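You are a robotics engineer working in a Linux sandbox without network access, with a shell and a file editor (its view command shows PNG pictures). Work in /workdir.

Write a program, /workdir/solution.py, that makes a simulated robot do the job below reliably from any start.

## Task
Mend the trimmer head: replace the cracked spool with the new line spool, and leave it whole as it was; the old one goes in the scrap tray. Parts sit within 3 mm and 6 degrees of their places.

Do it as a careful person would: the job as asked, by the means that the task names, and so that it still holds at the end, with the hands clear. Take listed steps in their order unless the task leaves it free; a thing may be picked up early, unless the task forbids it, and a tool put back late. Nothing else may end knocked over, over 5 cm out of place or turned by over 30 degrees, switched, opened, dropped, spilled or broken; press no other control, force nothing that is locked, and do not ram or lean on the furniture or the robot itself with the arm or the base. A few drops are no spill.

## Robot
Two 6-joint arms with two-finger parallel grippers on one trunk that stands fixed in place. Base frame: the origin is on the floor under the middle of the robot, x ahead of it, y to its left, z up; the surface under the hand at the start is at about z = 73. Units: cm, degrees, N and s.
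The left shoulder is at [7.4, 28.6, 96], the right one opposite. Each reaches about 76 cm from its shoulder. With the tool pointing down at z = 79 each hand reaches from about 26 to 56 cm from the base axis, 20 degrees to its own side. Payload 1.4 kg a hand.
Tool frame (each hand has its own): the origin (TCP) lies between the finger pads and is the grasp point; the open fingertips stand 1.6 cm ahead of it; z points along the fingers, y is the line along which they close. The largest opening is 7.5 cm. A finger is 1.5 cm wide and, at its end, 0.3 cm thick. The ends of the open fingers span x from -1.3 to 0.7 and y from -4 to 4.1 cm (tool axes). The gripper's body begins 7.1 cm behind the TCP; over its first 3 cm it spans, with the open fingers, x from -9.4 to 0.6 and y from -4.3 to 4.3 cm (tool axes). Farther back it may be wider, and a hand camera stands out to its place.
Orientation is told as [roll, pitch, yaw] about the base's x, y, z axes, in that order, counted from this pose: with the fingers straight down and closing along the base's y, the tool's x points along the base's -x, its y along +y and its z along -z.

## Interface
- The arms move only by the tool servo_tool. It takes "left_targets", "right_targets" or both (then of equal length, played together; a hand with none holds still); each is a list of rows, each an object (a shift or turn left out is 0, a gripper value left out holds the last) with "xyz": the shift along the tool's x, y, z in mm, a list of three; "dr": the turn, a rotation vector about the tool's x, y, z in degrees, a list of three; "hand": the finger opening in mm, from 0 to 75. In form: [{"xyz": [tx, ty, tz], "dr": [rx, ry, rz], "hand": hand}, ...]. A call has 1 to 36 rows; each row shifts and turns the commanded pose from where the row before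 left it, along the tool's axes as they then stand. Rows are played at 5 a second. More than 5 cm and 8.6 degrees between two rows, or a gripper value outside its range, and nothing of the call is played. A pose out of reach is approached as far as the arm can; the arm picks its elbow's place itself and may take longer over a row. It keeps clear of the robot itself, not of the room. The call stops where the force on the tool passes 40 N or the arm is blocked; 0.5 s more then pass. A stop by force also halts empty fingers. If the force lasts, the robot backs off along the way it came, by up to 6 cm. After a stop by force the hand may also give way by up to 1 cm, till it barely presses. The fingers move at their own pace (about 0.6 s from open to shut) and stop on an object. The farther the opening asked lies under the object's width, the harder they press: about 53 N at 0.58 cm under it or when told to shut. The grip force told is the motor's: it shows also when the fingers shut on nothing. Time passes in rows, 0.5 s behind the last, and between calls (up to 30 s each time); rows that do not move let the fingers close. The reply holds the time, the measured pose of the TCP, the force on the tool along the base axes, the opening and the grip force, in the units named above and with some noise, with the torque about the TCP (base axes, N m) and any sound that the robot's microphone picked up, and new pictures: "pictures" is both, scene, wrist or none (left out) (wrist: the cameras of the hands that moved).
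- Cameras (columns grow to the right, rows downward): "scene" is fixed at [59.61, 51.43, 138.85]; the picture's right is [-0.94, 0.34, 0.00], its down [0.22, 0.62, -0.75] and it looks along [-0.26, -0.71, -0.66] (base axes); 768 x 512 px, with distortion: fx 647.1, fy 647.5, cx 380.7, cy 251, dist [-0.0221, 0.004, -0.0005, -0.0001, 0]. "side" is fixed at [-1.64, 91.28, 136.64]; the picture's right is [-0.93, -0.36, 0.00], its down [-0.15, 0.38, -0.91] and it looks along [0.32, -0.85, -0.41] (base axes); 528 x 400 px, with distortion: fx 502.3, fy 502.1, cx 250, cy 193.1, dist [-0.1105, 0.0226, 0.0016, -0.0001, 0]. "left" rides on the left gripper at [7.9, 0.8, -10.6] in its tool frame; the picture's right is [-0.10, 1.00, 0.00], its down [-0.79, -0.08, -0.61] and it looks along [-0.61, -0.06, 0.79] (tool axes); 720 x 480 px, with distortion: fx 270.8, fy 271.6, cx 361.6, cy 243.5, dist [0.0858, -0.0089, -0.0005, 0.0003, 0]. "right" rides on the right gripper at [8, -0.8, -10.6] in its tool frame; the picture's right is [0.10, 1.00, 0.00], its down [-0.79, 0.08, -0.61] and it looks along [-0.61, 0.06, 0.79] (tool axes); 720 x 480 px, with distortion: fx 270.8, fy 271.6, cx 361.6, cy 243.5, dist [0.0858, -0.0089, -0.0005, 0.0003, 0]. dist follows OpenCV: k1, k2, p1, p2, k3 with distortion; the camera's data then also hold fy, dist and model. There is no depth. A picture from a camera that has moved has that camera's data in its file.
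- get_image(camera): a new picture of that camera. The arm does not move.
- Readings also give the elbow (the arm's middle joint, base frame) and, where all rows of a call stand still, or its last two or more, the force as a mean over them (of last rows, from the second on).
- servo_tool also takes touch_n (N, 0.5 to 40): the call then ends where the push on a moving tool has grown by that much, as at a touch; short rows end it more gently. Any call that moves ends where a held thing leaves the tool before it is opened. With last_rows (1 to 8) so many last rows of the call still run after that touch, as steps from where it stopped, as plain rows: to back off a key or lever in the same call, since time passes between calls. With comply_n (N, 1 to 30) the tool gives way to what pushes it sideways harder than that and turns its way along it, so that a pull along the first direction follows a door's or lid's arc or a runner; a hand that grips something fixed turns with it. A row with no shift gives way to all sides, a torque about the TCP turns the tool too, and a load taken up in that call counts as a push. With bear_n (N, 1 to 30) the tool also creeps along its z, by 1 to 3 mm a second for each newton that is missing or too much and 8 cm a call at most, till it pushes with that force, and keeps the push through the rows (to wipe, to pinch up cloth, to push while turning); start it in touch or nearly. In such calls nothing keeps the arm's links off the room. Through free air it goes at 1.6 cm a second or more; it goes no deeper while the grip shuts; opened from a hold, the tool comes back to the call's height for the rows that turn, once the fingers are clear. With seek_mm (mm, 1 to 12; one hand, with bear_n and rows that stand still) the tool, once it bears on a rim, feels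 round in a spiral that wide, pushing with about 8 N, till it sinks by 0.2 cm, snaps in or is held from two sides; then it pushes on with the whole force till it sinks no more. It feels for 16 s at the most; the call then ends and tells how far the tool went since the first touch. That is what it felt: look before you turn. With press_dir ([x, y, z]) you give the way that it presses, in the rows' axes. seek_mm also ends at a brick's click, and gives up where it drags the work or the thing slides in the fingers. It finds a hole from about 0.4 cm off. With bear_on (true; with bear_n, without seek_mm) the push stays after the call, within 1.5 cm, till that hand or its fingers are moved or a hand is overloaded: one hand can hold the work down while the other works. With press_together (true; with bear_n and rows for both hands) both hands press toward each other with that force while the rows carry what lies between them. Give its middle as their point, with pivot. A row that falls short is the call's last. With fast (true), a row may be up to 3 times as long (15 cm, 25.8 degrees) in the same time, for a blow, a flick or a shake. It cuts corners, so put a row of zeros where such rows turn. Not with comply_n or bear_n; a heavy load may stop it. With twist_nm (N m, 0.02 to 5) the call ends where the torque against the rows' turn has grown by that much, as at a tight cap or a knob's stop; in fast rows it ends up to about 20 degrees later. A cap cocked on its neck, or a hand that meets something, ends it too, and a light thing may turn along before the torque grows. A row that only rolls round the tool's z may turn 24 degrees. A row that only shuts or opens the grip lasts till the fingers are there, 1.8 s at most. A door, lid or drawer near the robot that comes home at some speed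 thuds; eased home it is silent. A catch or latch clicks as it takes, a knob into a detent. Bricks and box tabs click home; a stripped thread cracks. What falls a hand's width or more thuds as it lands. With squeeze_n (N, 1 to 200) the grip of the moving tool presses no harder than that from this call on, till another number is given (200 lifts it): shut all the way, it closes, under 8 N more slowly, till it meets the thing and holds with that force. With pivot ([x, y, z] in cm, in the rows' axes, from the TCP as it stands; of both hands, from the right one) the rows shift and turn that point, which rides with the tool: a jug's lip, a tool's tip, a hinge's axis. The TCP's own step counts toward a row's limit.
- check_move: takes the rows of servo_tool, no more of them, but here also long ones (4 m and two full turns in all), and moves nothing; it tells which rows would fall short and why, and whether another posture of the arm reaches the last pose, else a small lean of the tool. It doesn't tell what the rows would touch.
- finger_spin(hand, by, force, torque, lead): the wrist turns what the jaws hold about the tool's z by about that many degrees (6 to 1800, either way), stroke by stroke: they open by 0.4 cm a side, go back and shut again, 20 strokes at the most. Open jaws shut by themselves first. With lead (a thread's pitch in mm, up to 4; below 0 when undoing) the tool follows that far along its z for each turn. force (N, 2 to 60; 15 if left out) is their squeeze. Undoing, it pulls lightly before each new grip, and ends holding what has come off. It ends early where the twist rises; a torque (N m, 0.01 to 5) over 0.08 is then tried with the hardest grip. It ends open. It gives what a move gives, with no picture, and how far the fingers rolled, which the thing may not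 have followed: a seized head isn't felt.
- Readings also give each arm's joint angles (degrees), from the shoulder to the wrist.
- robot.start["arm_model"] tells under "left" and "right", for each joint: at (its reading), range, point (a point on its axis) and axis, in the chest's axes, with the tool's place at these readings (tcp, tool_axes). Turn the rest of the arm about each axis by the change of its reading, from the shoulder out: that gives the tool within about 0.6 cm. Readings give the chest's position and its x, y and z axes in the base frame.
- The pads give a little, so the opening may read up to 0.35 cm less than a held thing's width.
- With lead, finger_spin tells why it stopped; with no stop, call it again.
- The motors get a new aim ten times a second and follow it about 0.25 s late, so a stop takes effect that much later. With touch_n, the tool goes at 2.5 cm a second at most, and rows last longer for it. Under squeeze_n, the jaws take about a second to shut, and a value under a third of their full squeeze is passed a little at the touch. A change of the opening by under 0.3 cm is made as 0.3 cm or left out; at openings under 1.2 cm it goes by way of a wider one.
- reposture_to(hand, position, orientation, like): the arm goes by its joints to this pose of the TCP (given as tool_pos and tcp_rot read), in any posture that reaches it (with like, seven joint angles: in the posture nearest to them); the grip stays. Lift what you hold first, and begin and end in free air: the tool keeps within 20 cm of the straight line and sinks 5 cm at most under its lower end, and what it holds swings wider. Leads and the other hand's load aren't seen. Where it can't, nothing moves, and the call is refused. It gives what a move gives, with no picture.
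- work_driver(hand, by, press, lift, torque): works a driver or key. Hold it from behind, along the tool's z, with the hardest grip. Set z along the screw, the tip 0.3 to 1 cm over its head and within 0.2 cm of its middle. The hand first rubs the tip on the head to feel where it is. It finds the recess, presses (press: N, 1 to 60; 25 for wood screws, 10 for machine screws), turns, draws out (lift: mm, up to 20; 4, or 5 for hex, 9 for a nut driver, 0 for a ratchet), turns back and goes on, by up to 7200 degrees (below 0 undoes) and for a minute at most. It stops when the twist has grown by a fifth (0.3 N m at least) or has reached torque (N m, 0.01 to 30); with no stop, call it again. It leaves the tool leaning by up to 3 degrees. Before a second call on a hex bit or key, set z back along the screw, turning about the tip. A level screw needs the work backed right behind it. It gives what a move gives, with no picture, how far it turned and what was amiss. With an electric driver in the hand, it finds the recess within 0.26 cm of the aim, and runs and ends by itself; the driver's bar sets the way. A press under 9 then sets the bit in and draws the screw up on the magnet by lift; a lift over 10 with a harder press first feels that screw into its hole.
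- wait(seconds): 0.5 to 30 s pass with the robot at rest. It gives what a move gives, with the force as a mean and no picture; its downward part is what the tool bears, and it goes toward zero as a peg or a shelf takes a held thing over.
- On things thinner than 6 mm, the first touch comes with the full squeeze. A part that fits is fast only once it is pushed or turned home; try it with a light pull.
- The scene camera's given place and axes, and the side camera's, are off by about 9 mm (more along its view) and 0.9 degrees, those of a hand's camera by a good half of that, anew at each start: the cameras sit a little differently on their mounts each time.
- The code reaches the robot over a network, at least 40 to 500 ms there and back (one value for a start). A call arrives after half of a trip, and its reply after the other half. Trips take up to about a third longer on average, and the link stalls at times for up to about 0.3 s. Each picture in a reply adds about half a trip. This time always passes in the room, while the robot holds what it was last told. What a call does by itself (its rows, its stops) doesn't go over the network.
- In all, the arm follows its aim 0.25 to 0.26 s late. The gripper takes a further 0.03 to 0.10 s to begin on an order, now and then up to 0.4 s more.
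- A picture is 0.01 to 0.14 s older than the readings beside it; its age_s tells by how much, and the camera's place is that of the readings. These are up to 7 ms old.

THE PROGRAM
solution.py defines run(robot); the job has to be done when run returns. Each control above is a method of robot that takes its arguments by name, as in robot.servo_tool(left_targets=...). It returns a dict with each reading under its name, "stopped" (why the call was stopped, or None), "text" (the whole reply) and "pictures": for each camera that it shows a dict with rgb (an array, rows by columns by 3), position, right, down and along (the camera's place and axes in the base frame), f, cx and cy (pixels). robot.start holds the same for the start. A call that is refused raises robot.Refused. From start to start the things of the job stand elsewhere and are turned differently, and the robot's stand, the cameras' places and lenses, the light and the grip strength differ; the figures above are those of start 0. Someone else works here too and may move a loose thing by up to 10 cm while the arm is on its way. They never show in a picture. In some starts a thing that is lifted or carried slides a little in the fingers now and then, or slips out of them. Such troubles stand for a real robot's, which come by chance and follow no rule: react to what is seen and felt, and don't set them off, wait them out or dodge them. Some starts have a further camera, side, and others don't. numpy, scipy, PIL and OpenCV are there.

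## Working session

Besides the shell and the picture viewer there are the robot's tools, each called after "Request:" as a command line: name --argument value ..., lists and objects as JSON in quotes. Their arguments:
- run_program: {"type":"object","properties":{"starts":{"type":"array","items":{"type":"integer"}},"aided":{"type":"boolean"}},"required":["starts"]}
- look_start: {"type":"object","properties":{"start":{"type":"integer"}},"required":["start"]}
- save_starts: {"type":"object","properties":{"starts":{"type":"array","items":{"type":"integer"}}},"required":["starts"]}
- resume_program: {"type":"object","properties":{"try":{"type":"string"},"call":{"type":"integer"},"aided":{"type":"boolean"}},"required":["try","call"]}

Start 0 reads:
clock: 0.0
left_tool_pos: [27.24, 3.35, 97.31]
left_tcp_rot: [0.0, -0.4, -0.2]
left_contact_force: [-1.2, -0.1, -0.5]
left_ft_torque: [0.02, 0.01, 0.01]
left_opening: 7.49
left_finger_force: 0.1
left_joint angles: [46.3, 21.5, 0.0, 80.5, 77.7, 90.3, 46.1]
left_elbow: [14.0, 21.58, 120.59]
right_tool_pos: [30.77, -24.8, 97.28]
right_tcp_rot: [0.3, -0.2, 0.4]
right_contact_force: [0.6, 0.6, -0.5]
right_ft_torque: [0.01, -0.01, 0.0]
right_opening: 7.49
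right_finger_force: 0.1
right_joint angles: [10.0, 5.0, 0.0, 101.0, 73.8, 89.7, 9.6]
right_elbow: [10.19, -29.18, 122.3]
chest position: [-0.0, -0.01, 96.0]
chest axes: [[1.0, 0.0004, 0.0], [-0.0004, 1.0, 0.0], [0.0, 0.0, 1.0]]
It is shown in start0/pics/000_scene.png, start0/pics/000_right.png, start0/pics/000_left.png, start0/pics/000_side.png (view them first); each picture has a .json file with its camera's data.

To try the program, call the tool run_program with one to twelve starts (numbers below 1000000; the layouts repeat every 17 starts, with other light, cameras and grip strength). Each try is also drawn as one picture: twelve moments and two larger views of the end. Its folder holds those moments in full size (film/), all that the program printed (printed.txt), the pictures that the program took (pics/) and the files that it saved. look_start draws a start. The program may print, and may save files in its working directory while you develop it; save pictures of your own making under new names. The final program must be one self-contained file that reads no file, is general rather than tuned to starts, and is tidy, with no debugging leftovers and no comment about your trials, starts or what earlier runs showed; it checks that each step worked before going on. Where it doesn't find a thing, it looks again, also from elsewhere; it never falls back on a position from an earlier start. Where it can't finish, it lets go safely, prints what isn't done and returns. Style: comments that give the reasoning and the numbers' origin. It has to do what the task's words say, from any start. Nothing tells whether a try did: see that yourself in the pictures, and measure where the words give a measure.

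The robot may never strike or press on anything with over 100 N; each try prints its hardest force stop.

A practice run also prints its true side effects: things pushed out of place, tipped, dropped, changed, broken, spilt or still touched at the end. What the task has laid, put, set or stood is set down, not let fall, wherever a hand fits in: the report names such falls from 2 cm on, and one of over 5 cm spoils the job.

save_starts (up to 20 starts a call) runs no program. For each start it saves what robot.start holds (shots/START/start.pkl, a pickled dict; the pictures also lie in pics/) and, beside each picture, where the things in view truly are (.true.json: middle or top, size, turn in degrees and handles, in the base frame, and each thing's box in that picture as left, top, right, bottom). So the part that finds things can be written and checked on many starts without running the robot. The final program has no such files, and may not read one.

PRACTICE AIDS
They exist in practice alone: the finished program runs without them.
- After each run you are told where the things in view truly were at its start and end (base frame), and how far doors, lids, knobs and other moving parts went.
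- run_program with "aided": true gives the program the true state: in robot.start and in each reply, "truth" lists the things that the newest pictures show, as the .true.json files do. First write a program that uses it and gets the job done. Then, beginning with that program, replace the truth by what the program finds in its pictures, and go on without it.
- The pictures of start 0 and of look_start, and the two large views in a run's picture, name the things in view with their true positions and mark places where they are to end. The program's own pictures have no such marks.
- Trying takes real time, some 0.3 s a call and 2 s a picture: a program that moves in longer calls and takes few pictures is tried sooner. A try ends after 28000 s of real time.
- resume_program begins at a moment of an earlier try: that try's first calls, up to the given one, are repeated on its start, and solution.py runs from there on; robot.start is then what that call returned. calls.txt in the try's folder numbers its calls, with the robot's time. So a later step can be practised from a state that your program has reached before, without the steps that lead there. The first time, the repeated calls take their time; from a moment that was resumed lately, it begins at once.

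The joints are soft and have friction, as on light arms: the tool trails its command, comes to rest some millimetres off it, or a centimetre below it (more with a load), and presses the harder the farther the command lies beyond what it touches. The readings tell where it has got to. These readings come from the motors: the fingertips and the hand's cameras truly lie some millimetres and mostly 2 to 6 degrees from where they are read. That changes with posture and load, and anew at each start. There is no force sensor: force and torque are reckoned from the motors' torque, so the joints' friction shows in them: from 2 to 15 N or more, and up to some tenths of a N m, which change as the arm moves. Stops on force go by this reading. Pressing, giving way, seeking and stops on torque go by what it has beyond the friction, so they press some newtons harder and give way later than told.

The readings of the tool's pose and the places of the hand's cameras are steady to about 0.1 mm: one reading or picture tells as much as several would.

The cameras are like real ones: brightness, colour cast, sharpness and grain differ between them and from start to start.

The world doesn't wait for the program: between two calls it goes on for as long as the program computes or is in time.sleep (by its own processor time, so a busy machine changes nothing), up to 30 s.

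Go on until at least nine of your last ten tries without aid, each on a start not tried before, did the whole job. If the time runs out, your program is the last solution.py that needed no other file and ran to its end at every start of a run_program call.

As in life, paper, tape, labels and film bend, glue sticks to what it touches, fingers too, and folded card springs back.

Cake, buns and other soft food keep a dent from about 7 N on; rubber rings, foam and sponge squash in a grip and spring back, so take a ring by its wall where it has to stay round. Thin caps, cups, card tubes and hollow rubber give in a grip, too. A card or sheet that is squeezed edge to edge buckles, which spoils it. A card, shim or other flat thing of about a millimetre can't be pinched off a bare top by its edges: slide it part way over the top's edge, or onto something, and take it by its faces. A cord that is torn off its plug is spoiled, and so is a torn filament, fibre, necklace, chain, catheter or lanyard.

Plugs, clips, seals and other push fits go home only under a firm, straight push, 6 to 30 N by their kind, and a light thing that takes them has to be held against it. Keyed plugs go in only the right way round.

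```bash
cd /workdir; ls -laR . | head -60; cat start0/pics/*.json; nproc; python3 -V; pip list 2>/dev/null
```

```text
.:
total 16
drwxr-xr-x  4 agent agent 4096 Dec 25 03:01 .
drwxr-xr-x 22 root  root  4096 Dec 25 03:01 ..
drwxr-xr-x  2 agent agent 4096 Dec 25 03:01 pics
drwxr-xr-x  3 agent agent 4096 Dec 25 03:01 start0

./pics:
total 8
drwxr-xr-x 2 agent agent 4096 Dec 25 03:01 .
drwxr-xr-x 4 agent agent 4096 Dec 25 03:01 ..

./start0:
total 12
drwxr-xr-x 3 agent agent 4096 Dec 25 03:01 .
drwxr-xr-x 4 agent agent 4096 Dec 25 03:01 ..
drwxr-xr-x 2 agent agent 4096 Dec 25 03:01 pics

./start0/pics:
total 1648
drwxr-xr-x 2 agent agent   4096 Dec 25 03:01 .
drwxr-xr-x 3 agent agent   4096 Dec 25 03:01 ..
-rw-r--r-- 1 agent agent    274 Jan  1  1970 000_left.json
-rw-r--r-- 1 agent agent 401456 Jan  1  1970 000_left.png
-rw-r--r-- 1 agent agent    275 Jan  1  1970 000_right.json
-rw-r--r-- 1 agent agent 443259 Jan  1  1970 000_right.png
-rw-r--r-- 1 agent agent    273 Jan  1  1970 000_scene.json
-rw-r--r-- 1 agent agent 505099 Jan  1  1970 000_scene.png
-rw-r--r-- 1 agent agent    276 Jan  1  1970 000_side.json
-rw-r--r-- 1 agent agent 300718 Jan  1  1970 000_side.png
{"position": [19.21, 4.19, 107.9], "right": [0.1005, 0.9949, 0.0014], "down": [0.7815, -0.0799, 0.6188], "along": [0.6158, -0.0611, -0.7856], "f": 270.8, "cx": 361.6, "cy": 243.5, "fy": 271.6, "dist": [0.0858, -0.0089, -0.0005, 0.0003, 0], "model": "radial", "age_s": 0.039}{"position": [22.84, -25.72, 107.87], "right": [-0.1053, 0.9944, 0.0058], "down": [0.7831, 0.0793, 0.6169], "along": [0.613, 0.0695, -0.7871], "f": 270.8, "cx": 361.6, "cy": 243.5, "fy": 271.6, "dist": [0.0858, -0.0089, -0.0005, 0.0003, 0], "model": "radial", "age_s": 0.042}{"position": [59.61, 51.43, 138.85], "right": [-0.9404, 0.34, 0.0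], "down": [0.2239, 0.6193, -0.7526], "along": [-0.2559, -0.7077, -0.6585], "f": 647.1, "cx": 380.7, "cy": 251.0, "fy": 647.5, "dist": [-0.0221, 0.004, -0.0005, -0.0001, 0], "model": "radial", "age_s": 0.042}{"position": [-1.64, 91.28, 136.64], "right": [-0.9348, -0.3553, 0.0], "down": [-0.1459, 0.3839, -0.9118], "along": [0.3239, -0.8523, -0.4107], "f": 502.3, "cx": 250.0, "cy": 193.1, "fy": 502.1, "dist": [-0.1105, 0.0226, 0.0016, -0.0001, 0], "model": "radial", "age_s": 0.035}2
Python 3.13.15
```

View /workdir/start0/pics/000_scene.png

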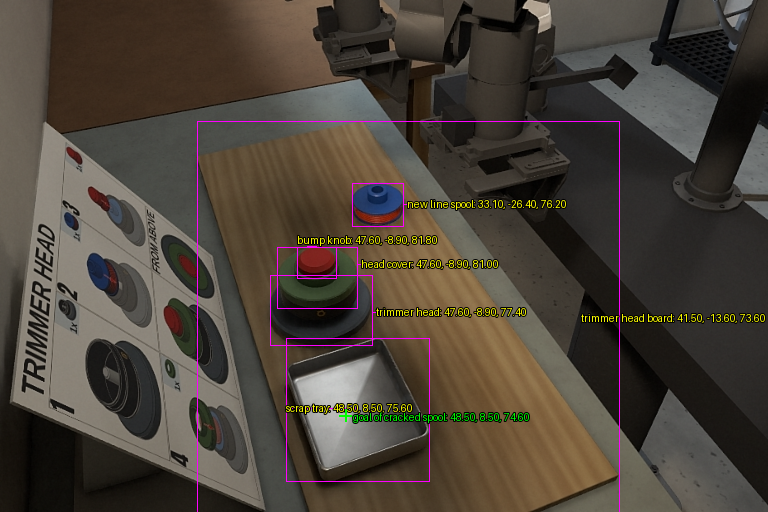

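View /workdir/start0/pics/000_right.png

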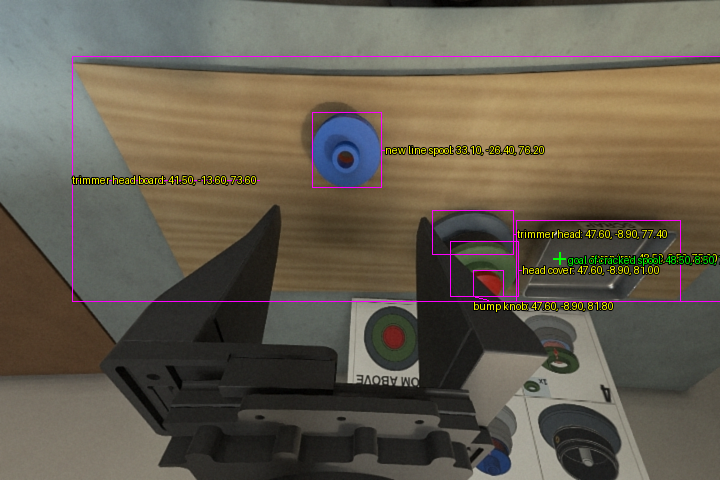

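View /workdir/start0/pics/000_left.png

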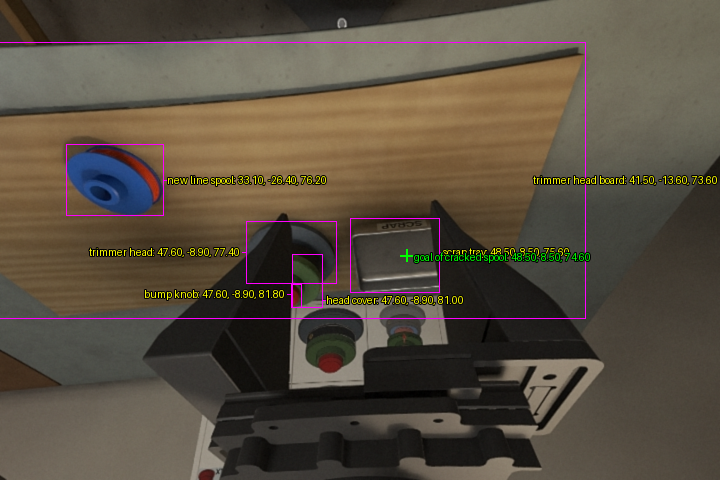

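View /workdir/start0/pics/000_side.png

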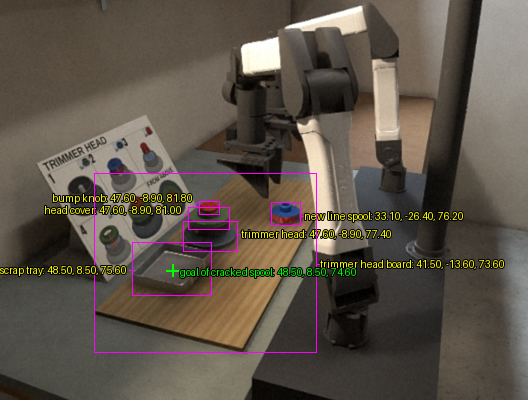

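Request:
save_starts --starts '[0,1,2,3,4,5,6,7,8,9,10,11,12,13,14,15,16]'

```text
shots/0: start.pkl, pics/000_scene.true.json, pics/000_right.true.json, pics/000_left.true.json, pics/000_side.true.json
shots/1: start.pkl, pics/000_scene.true.json, pics/000_right.true.json, pics/000_left.true.json, pics/000_side.true.json
shots/2: start.pkl, pics/000_scene.true.json, pics/000_right.true.json, pics/000_left.true.json, pics/000_side.true.json
shots/3: start.pkl, pics/000_scene.true.json, pics/000_right.true.json, pics/000_left.true.json, pics/000_side.true.json
shots/4: start.pkl, pics/000_scene.true.json, pics/000_right.true.json, pics/000_left.true.json, pics/000_side.true.json
shots/5: start.pkl, pics/000_scene.true.json, pics/000_right.true.json, pics/000_left.true.json, pics/000_side.true.json
shots/6: start.pkl, pics/000_scene.true.json, pics/000_right.true.json, pics/000_left.true.json, pics/000_side.true.json
shots/7: start.pkl, pics/000_scene.true.json, pics/000_right.true.json, pics/000_left.true.json, pics/000_side.true.json
shots/8: start.pkl, pics/000_scene.true.json, pics/000_right.true.json, pics/000_left.true.json, pics/000_side.true.json
shots/9: start.pkl, pics/000_scene.true.json, pics/000_right.true.json, pics/000_left.true.json, pics/000_side.true.json
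shots/10: start.pkl, pics/000_scene.true.json, pics/000_right.true.json, pics/000_left.true.json, pics/000_side.true.json
shots/11: start.pkl, pics/000_scene.true.json, pics/000_right.true.json, pics/000_left.true.json, pics/000_side.true.json
shots/12: start.pkl, pics/000_scene.true.json, pics/000_right.true.json, pics/000_left.true.json, pics/000_side.true.json
shots/13: start.pkl, pics/000_scene.true.json, pics/000_right.true.json, pics/000_left.true.json, pics/000_side.true.json
shots/14: start.pkl, pics/000_scene.true.json, pics/000_right.true.json, pics/000_left.true.json, pics/000_side.true.json
shots/15: start.pkl, pics/000_scene.true.json, pics/000_right.true.json, pics/000_left.true.json, pics/000_side.true.json
shots/16: start.pkl, pics/000_scene.true.json, pics/000_right.true.json, pics/000_left.true.json, pics/000_side.true.json
```

```bash
cd /workdir; ls shots/0 shots/0/pics; cat shots/0/pics/000_scene.true.json; echo; python3 -c "
import pickle
d=pickle.load(open('shots/0/start.pkl','rb'))
for k,v in d.items():
    if k=='pictures':
        for c,p in v.items(): print(c,{a:(b if a!='rgb' else b.shape) for a,b in p.items()})
    else: print(k,repr(v))
"
```

```text
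shots/0:
pics
start.pkl

shots/0/pics:
000_left.json
000_left.png
000_left.true.json
000_right.json
000_right.png
000_right.true.json
000_scene.json
000_scene.png
000_scene.true.json
000_side.json
000_side.png
000_side.true.json
{"time_s": 0.0, "things": [{"name": "trimmer head", "centre": [47.6, -8.9, 77.4], "size": [13.6, 13.6, 6.4], "yaw": -103.0, "tilt": 0, "foot_top_z": [74.2, 80.6], "box": [270, 275, 372, 345]}, {"name": "new line spool", "centre": [33.1, -26.4, 76.2], "size": [8.0, 8.0, 4.1], "yaw": -163.0, "tilt": 0, "foot_top_z": [74.2, 78.3], "box": [352, 183, 403, 226]}, {"name": "bump knob", "centre": [47.6, -8.9, 81.8], "size": [5.6, 5.6, 3.6], "yaw": -103.0, "tilt": 0, "foot_top_z": [80.0, 83.6], "box": [297, 247, 336, 278]}, {"name": "head cover", "centre": [47.6, -8.9, 81.0], "size": [10.2, 10.2, 2.7], "yaw": -103.0, "tilt": 0, "foot_top_z": [79.6, 82.3], "box": [277, 247, 357, 308]}, {"name": "scrap tray", "top": [48.5, 8.5, 74.6], "size": [14.0, 11.4], "yaw": 91.0}, {"name": "trimmer head board", "centre": [41.5, -13.6, 73.6], "size": [80.0, 32.0, 1.2], "yaw": -89.0, "tilt": 0, "foot_top_z": [73.0, 74.2], "box": [197, 121, 619, 516]}, {"name": "scrap tray", "centre": [48.5, 8.5, 75.6], "size": [15.0, 12.5, 2.8], "yaw": -89.0, "tilt": 0, "foot_top_z": [74.2, 77.0], "box": [286, 338, 429, 481]}]}
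stopped None
text 'clock: 0.0\nleft_tool_pos: [27.24, 3.35, 97.31]\nleft_tcp_rot: [0.0, -0.4, -0.2]\nleft_contact_force: [-1.2, -0.1, -0.5]\nleft_ft_torque: [0.02, 0.01, 0.01]\nleft_opening: 7.49\nleft_finger_force: 0.1\nleft_joint angles: [46.3, 21.5, 0.0, 80.5, 77.7, 90.3, 46.1]\nleft_elbow: [14.0, 21.58, 120.59]\nright_tool_pos: [30.77, -24.8, 97.28]\nright_tcp_rot: [0.3, -0.2, 0.4]\nright_contact_force: [0.6, 0.6, -0.5]\nright_ft_torque: [0.01, -0.01, 0.0]\nright_opening: 7.49\nright_finger_force: 0.1\nright_joint angles: [10.0, 5.0, 0.0, 101.0, 73.8, 89.7, 9.6]\nright_elbow: [10.19, -29.18, 122.3]\nchest position: [-0.0, -0.01, 96.0]\nchest axes: [[1.0, 0.0004, 0.0], [-0.0004, 1.0, 0.0], [0.0, 0.0, 1.0]]'
clock 0.0
left_tool_pos [27.24, 3.35, 97.31]
left_tcp_rot [0.0, -0.4, -0.2]
left_contact_force [-1.2, -0.1, -0.5]
left_ft_torque [0.02, 0.01, 0.01]
left_opening 7.49
left_finger_force 0.1
left_joint angles [46.3, 21.5, 0.0, 80.5, 77.7, 90.3, 46.1]
left_elbow [14.0, 21.58, 120.59]
right_tool_pos [30.77, -24.8, 97.28]
right_tcp_rot [0.3, -0.2, 0.4]
right_contact_force [0.6, 0.6, -0.5]
right_ft_torque [0.01, -0.01, 0.0]
right_opening 7.49
right_finger_force 0.1
right_joint angles [10.0, 5.0, 0.0, 101.0, 73.8, 89.7, 9.6]
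right_elbow [10.19, -29.18, 122.3]
chest position [-0.0, -0.01, 96.0]
chest axes [[1.0, 0.0004, 0.0], [-0.0004, 1.0, 0.0], [0.0, 0.0, 1.0]]
scene {'position': array([ 59.61,  51.43, 138.85]), 'right': array([-0.9404,  0.34  ,  0.    ]), 'down': array([ 0.2239,  0.6193, -0.7526]), 'along': array([-0.2559, -0.7077, -0.6585]), 'f': 647.1, 'cx': 380.7, 'cy': 251.0, 'fy': 647.5, 'dist': array([-0.0221,  0.004 , -0.0005, -0.0001,  0.    ]), 'model': 'radial', 'age_s': 0.042, 'rgb': (512, 768, 3)}
right {'position': array([ 22.84, -25.72, 107.87]), 'right': array([-0.1053,  0.9944,  0.0058]), 'down': array([0.7831, 0.0793, 0.6169]), 'along': array([ 0.613 ,  0.0695, -0.7871]), 'f': 270.8, 'cx': 361.6, 'cy': 243.5, 'fy': 271.6, 'dist': array([ 0.0858, -0.0089, -0.0005,  0.0003,  0.    ]), 'model': 'radial', 'age_s': 0.042, 'rgb': (480, 720, 3)}
left {'position': array([ 19.21,   4.19, 107.9 ]), 'right': array([0.1005, 0.9949, 0.0014]), 'down': array([ 0.7815, -0.0799,  0.6188]), 'along': array([ 0.6158, -0.0611, -0.7856]), 'f': 270.8, 'cx': 361.6, 'cy': 243.5, 'fy': 271.6, 'dist': array([ 0.0858, -0.0089, -0.0005,  0.0003,  0.    ]), 'model': 'radial', 'age_s': 0.039, 'rgb': (480, 720, 3)}
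side {'position': array([ -1.64,  91.28, 136.64]), 'right': array([-0.9348, -0.3553,  0.    ]), 'down': array([-0.1459,  0.3839, -0.9118]), 'along': array([ 0.3239, -0.8523, -0.4107]), 'f': 502.3, 'cx': 250.0, 'cy': 193.1, 'fy': 502.1, 'dist': array([-1.105e-01,  2.260e-02,  1.600e-03, -1.000e-04,  0.000e+00]), 'model': 'radial', 'age_s': 0.035, 'rgb': (400, 528, 3)}
arm_model {'left': {'at': [46.27, 21.47, 0.0, 80.49, 77.74, 90.29, 46.05], 'range': [[-148.0, 173.0], [-88.0, 118.0], [0.0, 0.0], [2.0, 175.0], [-88.0, 88.0], [2.0, 178.0], [-118.0, 118.0]], 'point': [[6.0, 30.0, -4.09], [7.38, 28.55, 0.0], [7.38, 28.55, 0.0], [14.06, 21.57, 24.57], [31.48, 3.35, 25.36], [34.24, 0.47, 17.98], [31.54, 3.33, 14.43]], 'axis': [[0.0, 0.0, -1.0], [0.7227, 0.6912, 0.0], [0.0, 0.0, 0.0], [0.7227, 0.6912, 0.0], [0.7227, 0.6912, 0.0], [0.6912, -0.7226, 0.0052], [-0.0073, 0.0002, 1.0]], 'slides': [False, False, False, False, False, False, False], 'tcp': [27.24, 3.34, 1.3], 'tool_axes': [[-1.0, 0.0038, -0.0073], [0.0038, 1.0, -0.0002], [0.0073, -0.0002, -1.0]]}, 'right': {'at': [10.0, 4.96, 0.0, 101.0, 73.75, 89.74, 9.64], 'range': [[-148.0, 173.0], [-88.0, 118.0], [0.0, 0.0], [2.0, 175.0], [-88.0, 88.0], [2.0, 178.0], [-118.0, 118.0]], 'point': [[6.0, -30.0, -4.09], [7.97, -29.65, 0.0], [7.97, -29.65, 0.0], [10.22, -29.25, 26.3], [35.04, -24.87, 25.33], [38.97, -24.18, 17.95], [35.09, -24.85, 14.4]], 'axis': [[0.0, 0.0, 1.0], [-0.1737, 0.9848, 0.0], [0.0, 0.0, 0.0], [-0.1737, 0.9848, 0.0], [-0.1737, 0.9848, 0.0], [-0.9848, -0.1737, -0.005], [0.0042, 0.0053, -1.0]], 'slides': [False, False, False, False, False, False, False], 'tcp': [30.75, -24.81, 1.29], 'tool_axes': [[-1.0, -0.0064, -0.0042], [-0.0064, 1.0, 0.0053], [0.0042, 0.0053, -1.0]]}}
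```

```bash
cd /workdir; python3 -c "
import cv2,numpy as np
for n,r in enumerate([range(0,6),range(6,12),range(12,17)]):
    ims=[cv2.imread(f'shots/{i}/pics/000_scene.png') for i in r]
    while len(ims)<6: ims.append(ims[0]*0)
    cv2.imwrite(f'/tmp/m{n}.png',np.vstack([np.hstack(ims[i:i+2]) for i in (0,2,4)]))
"
```

```text
(no output)
```

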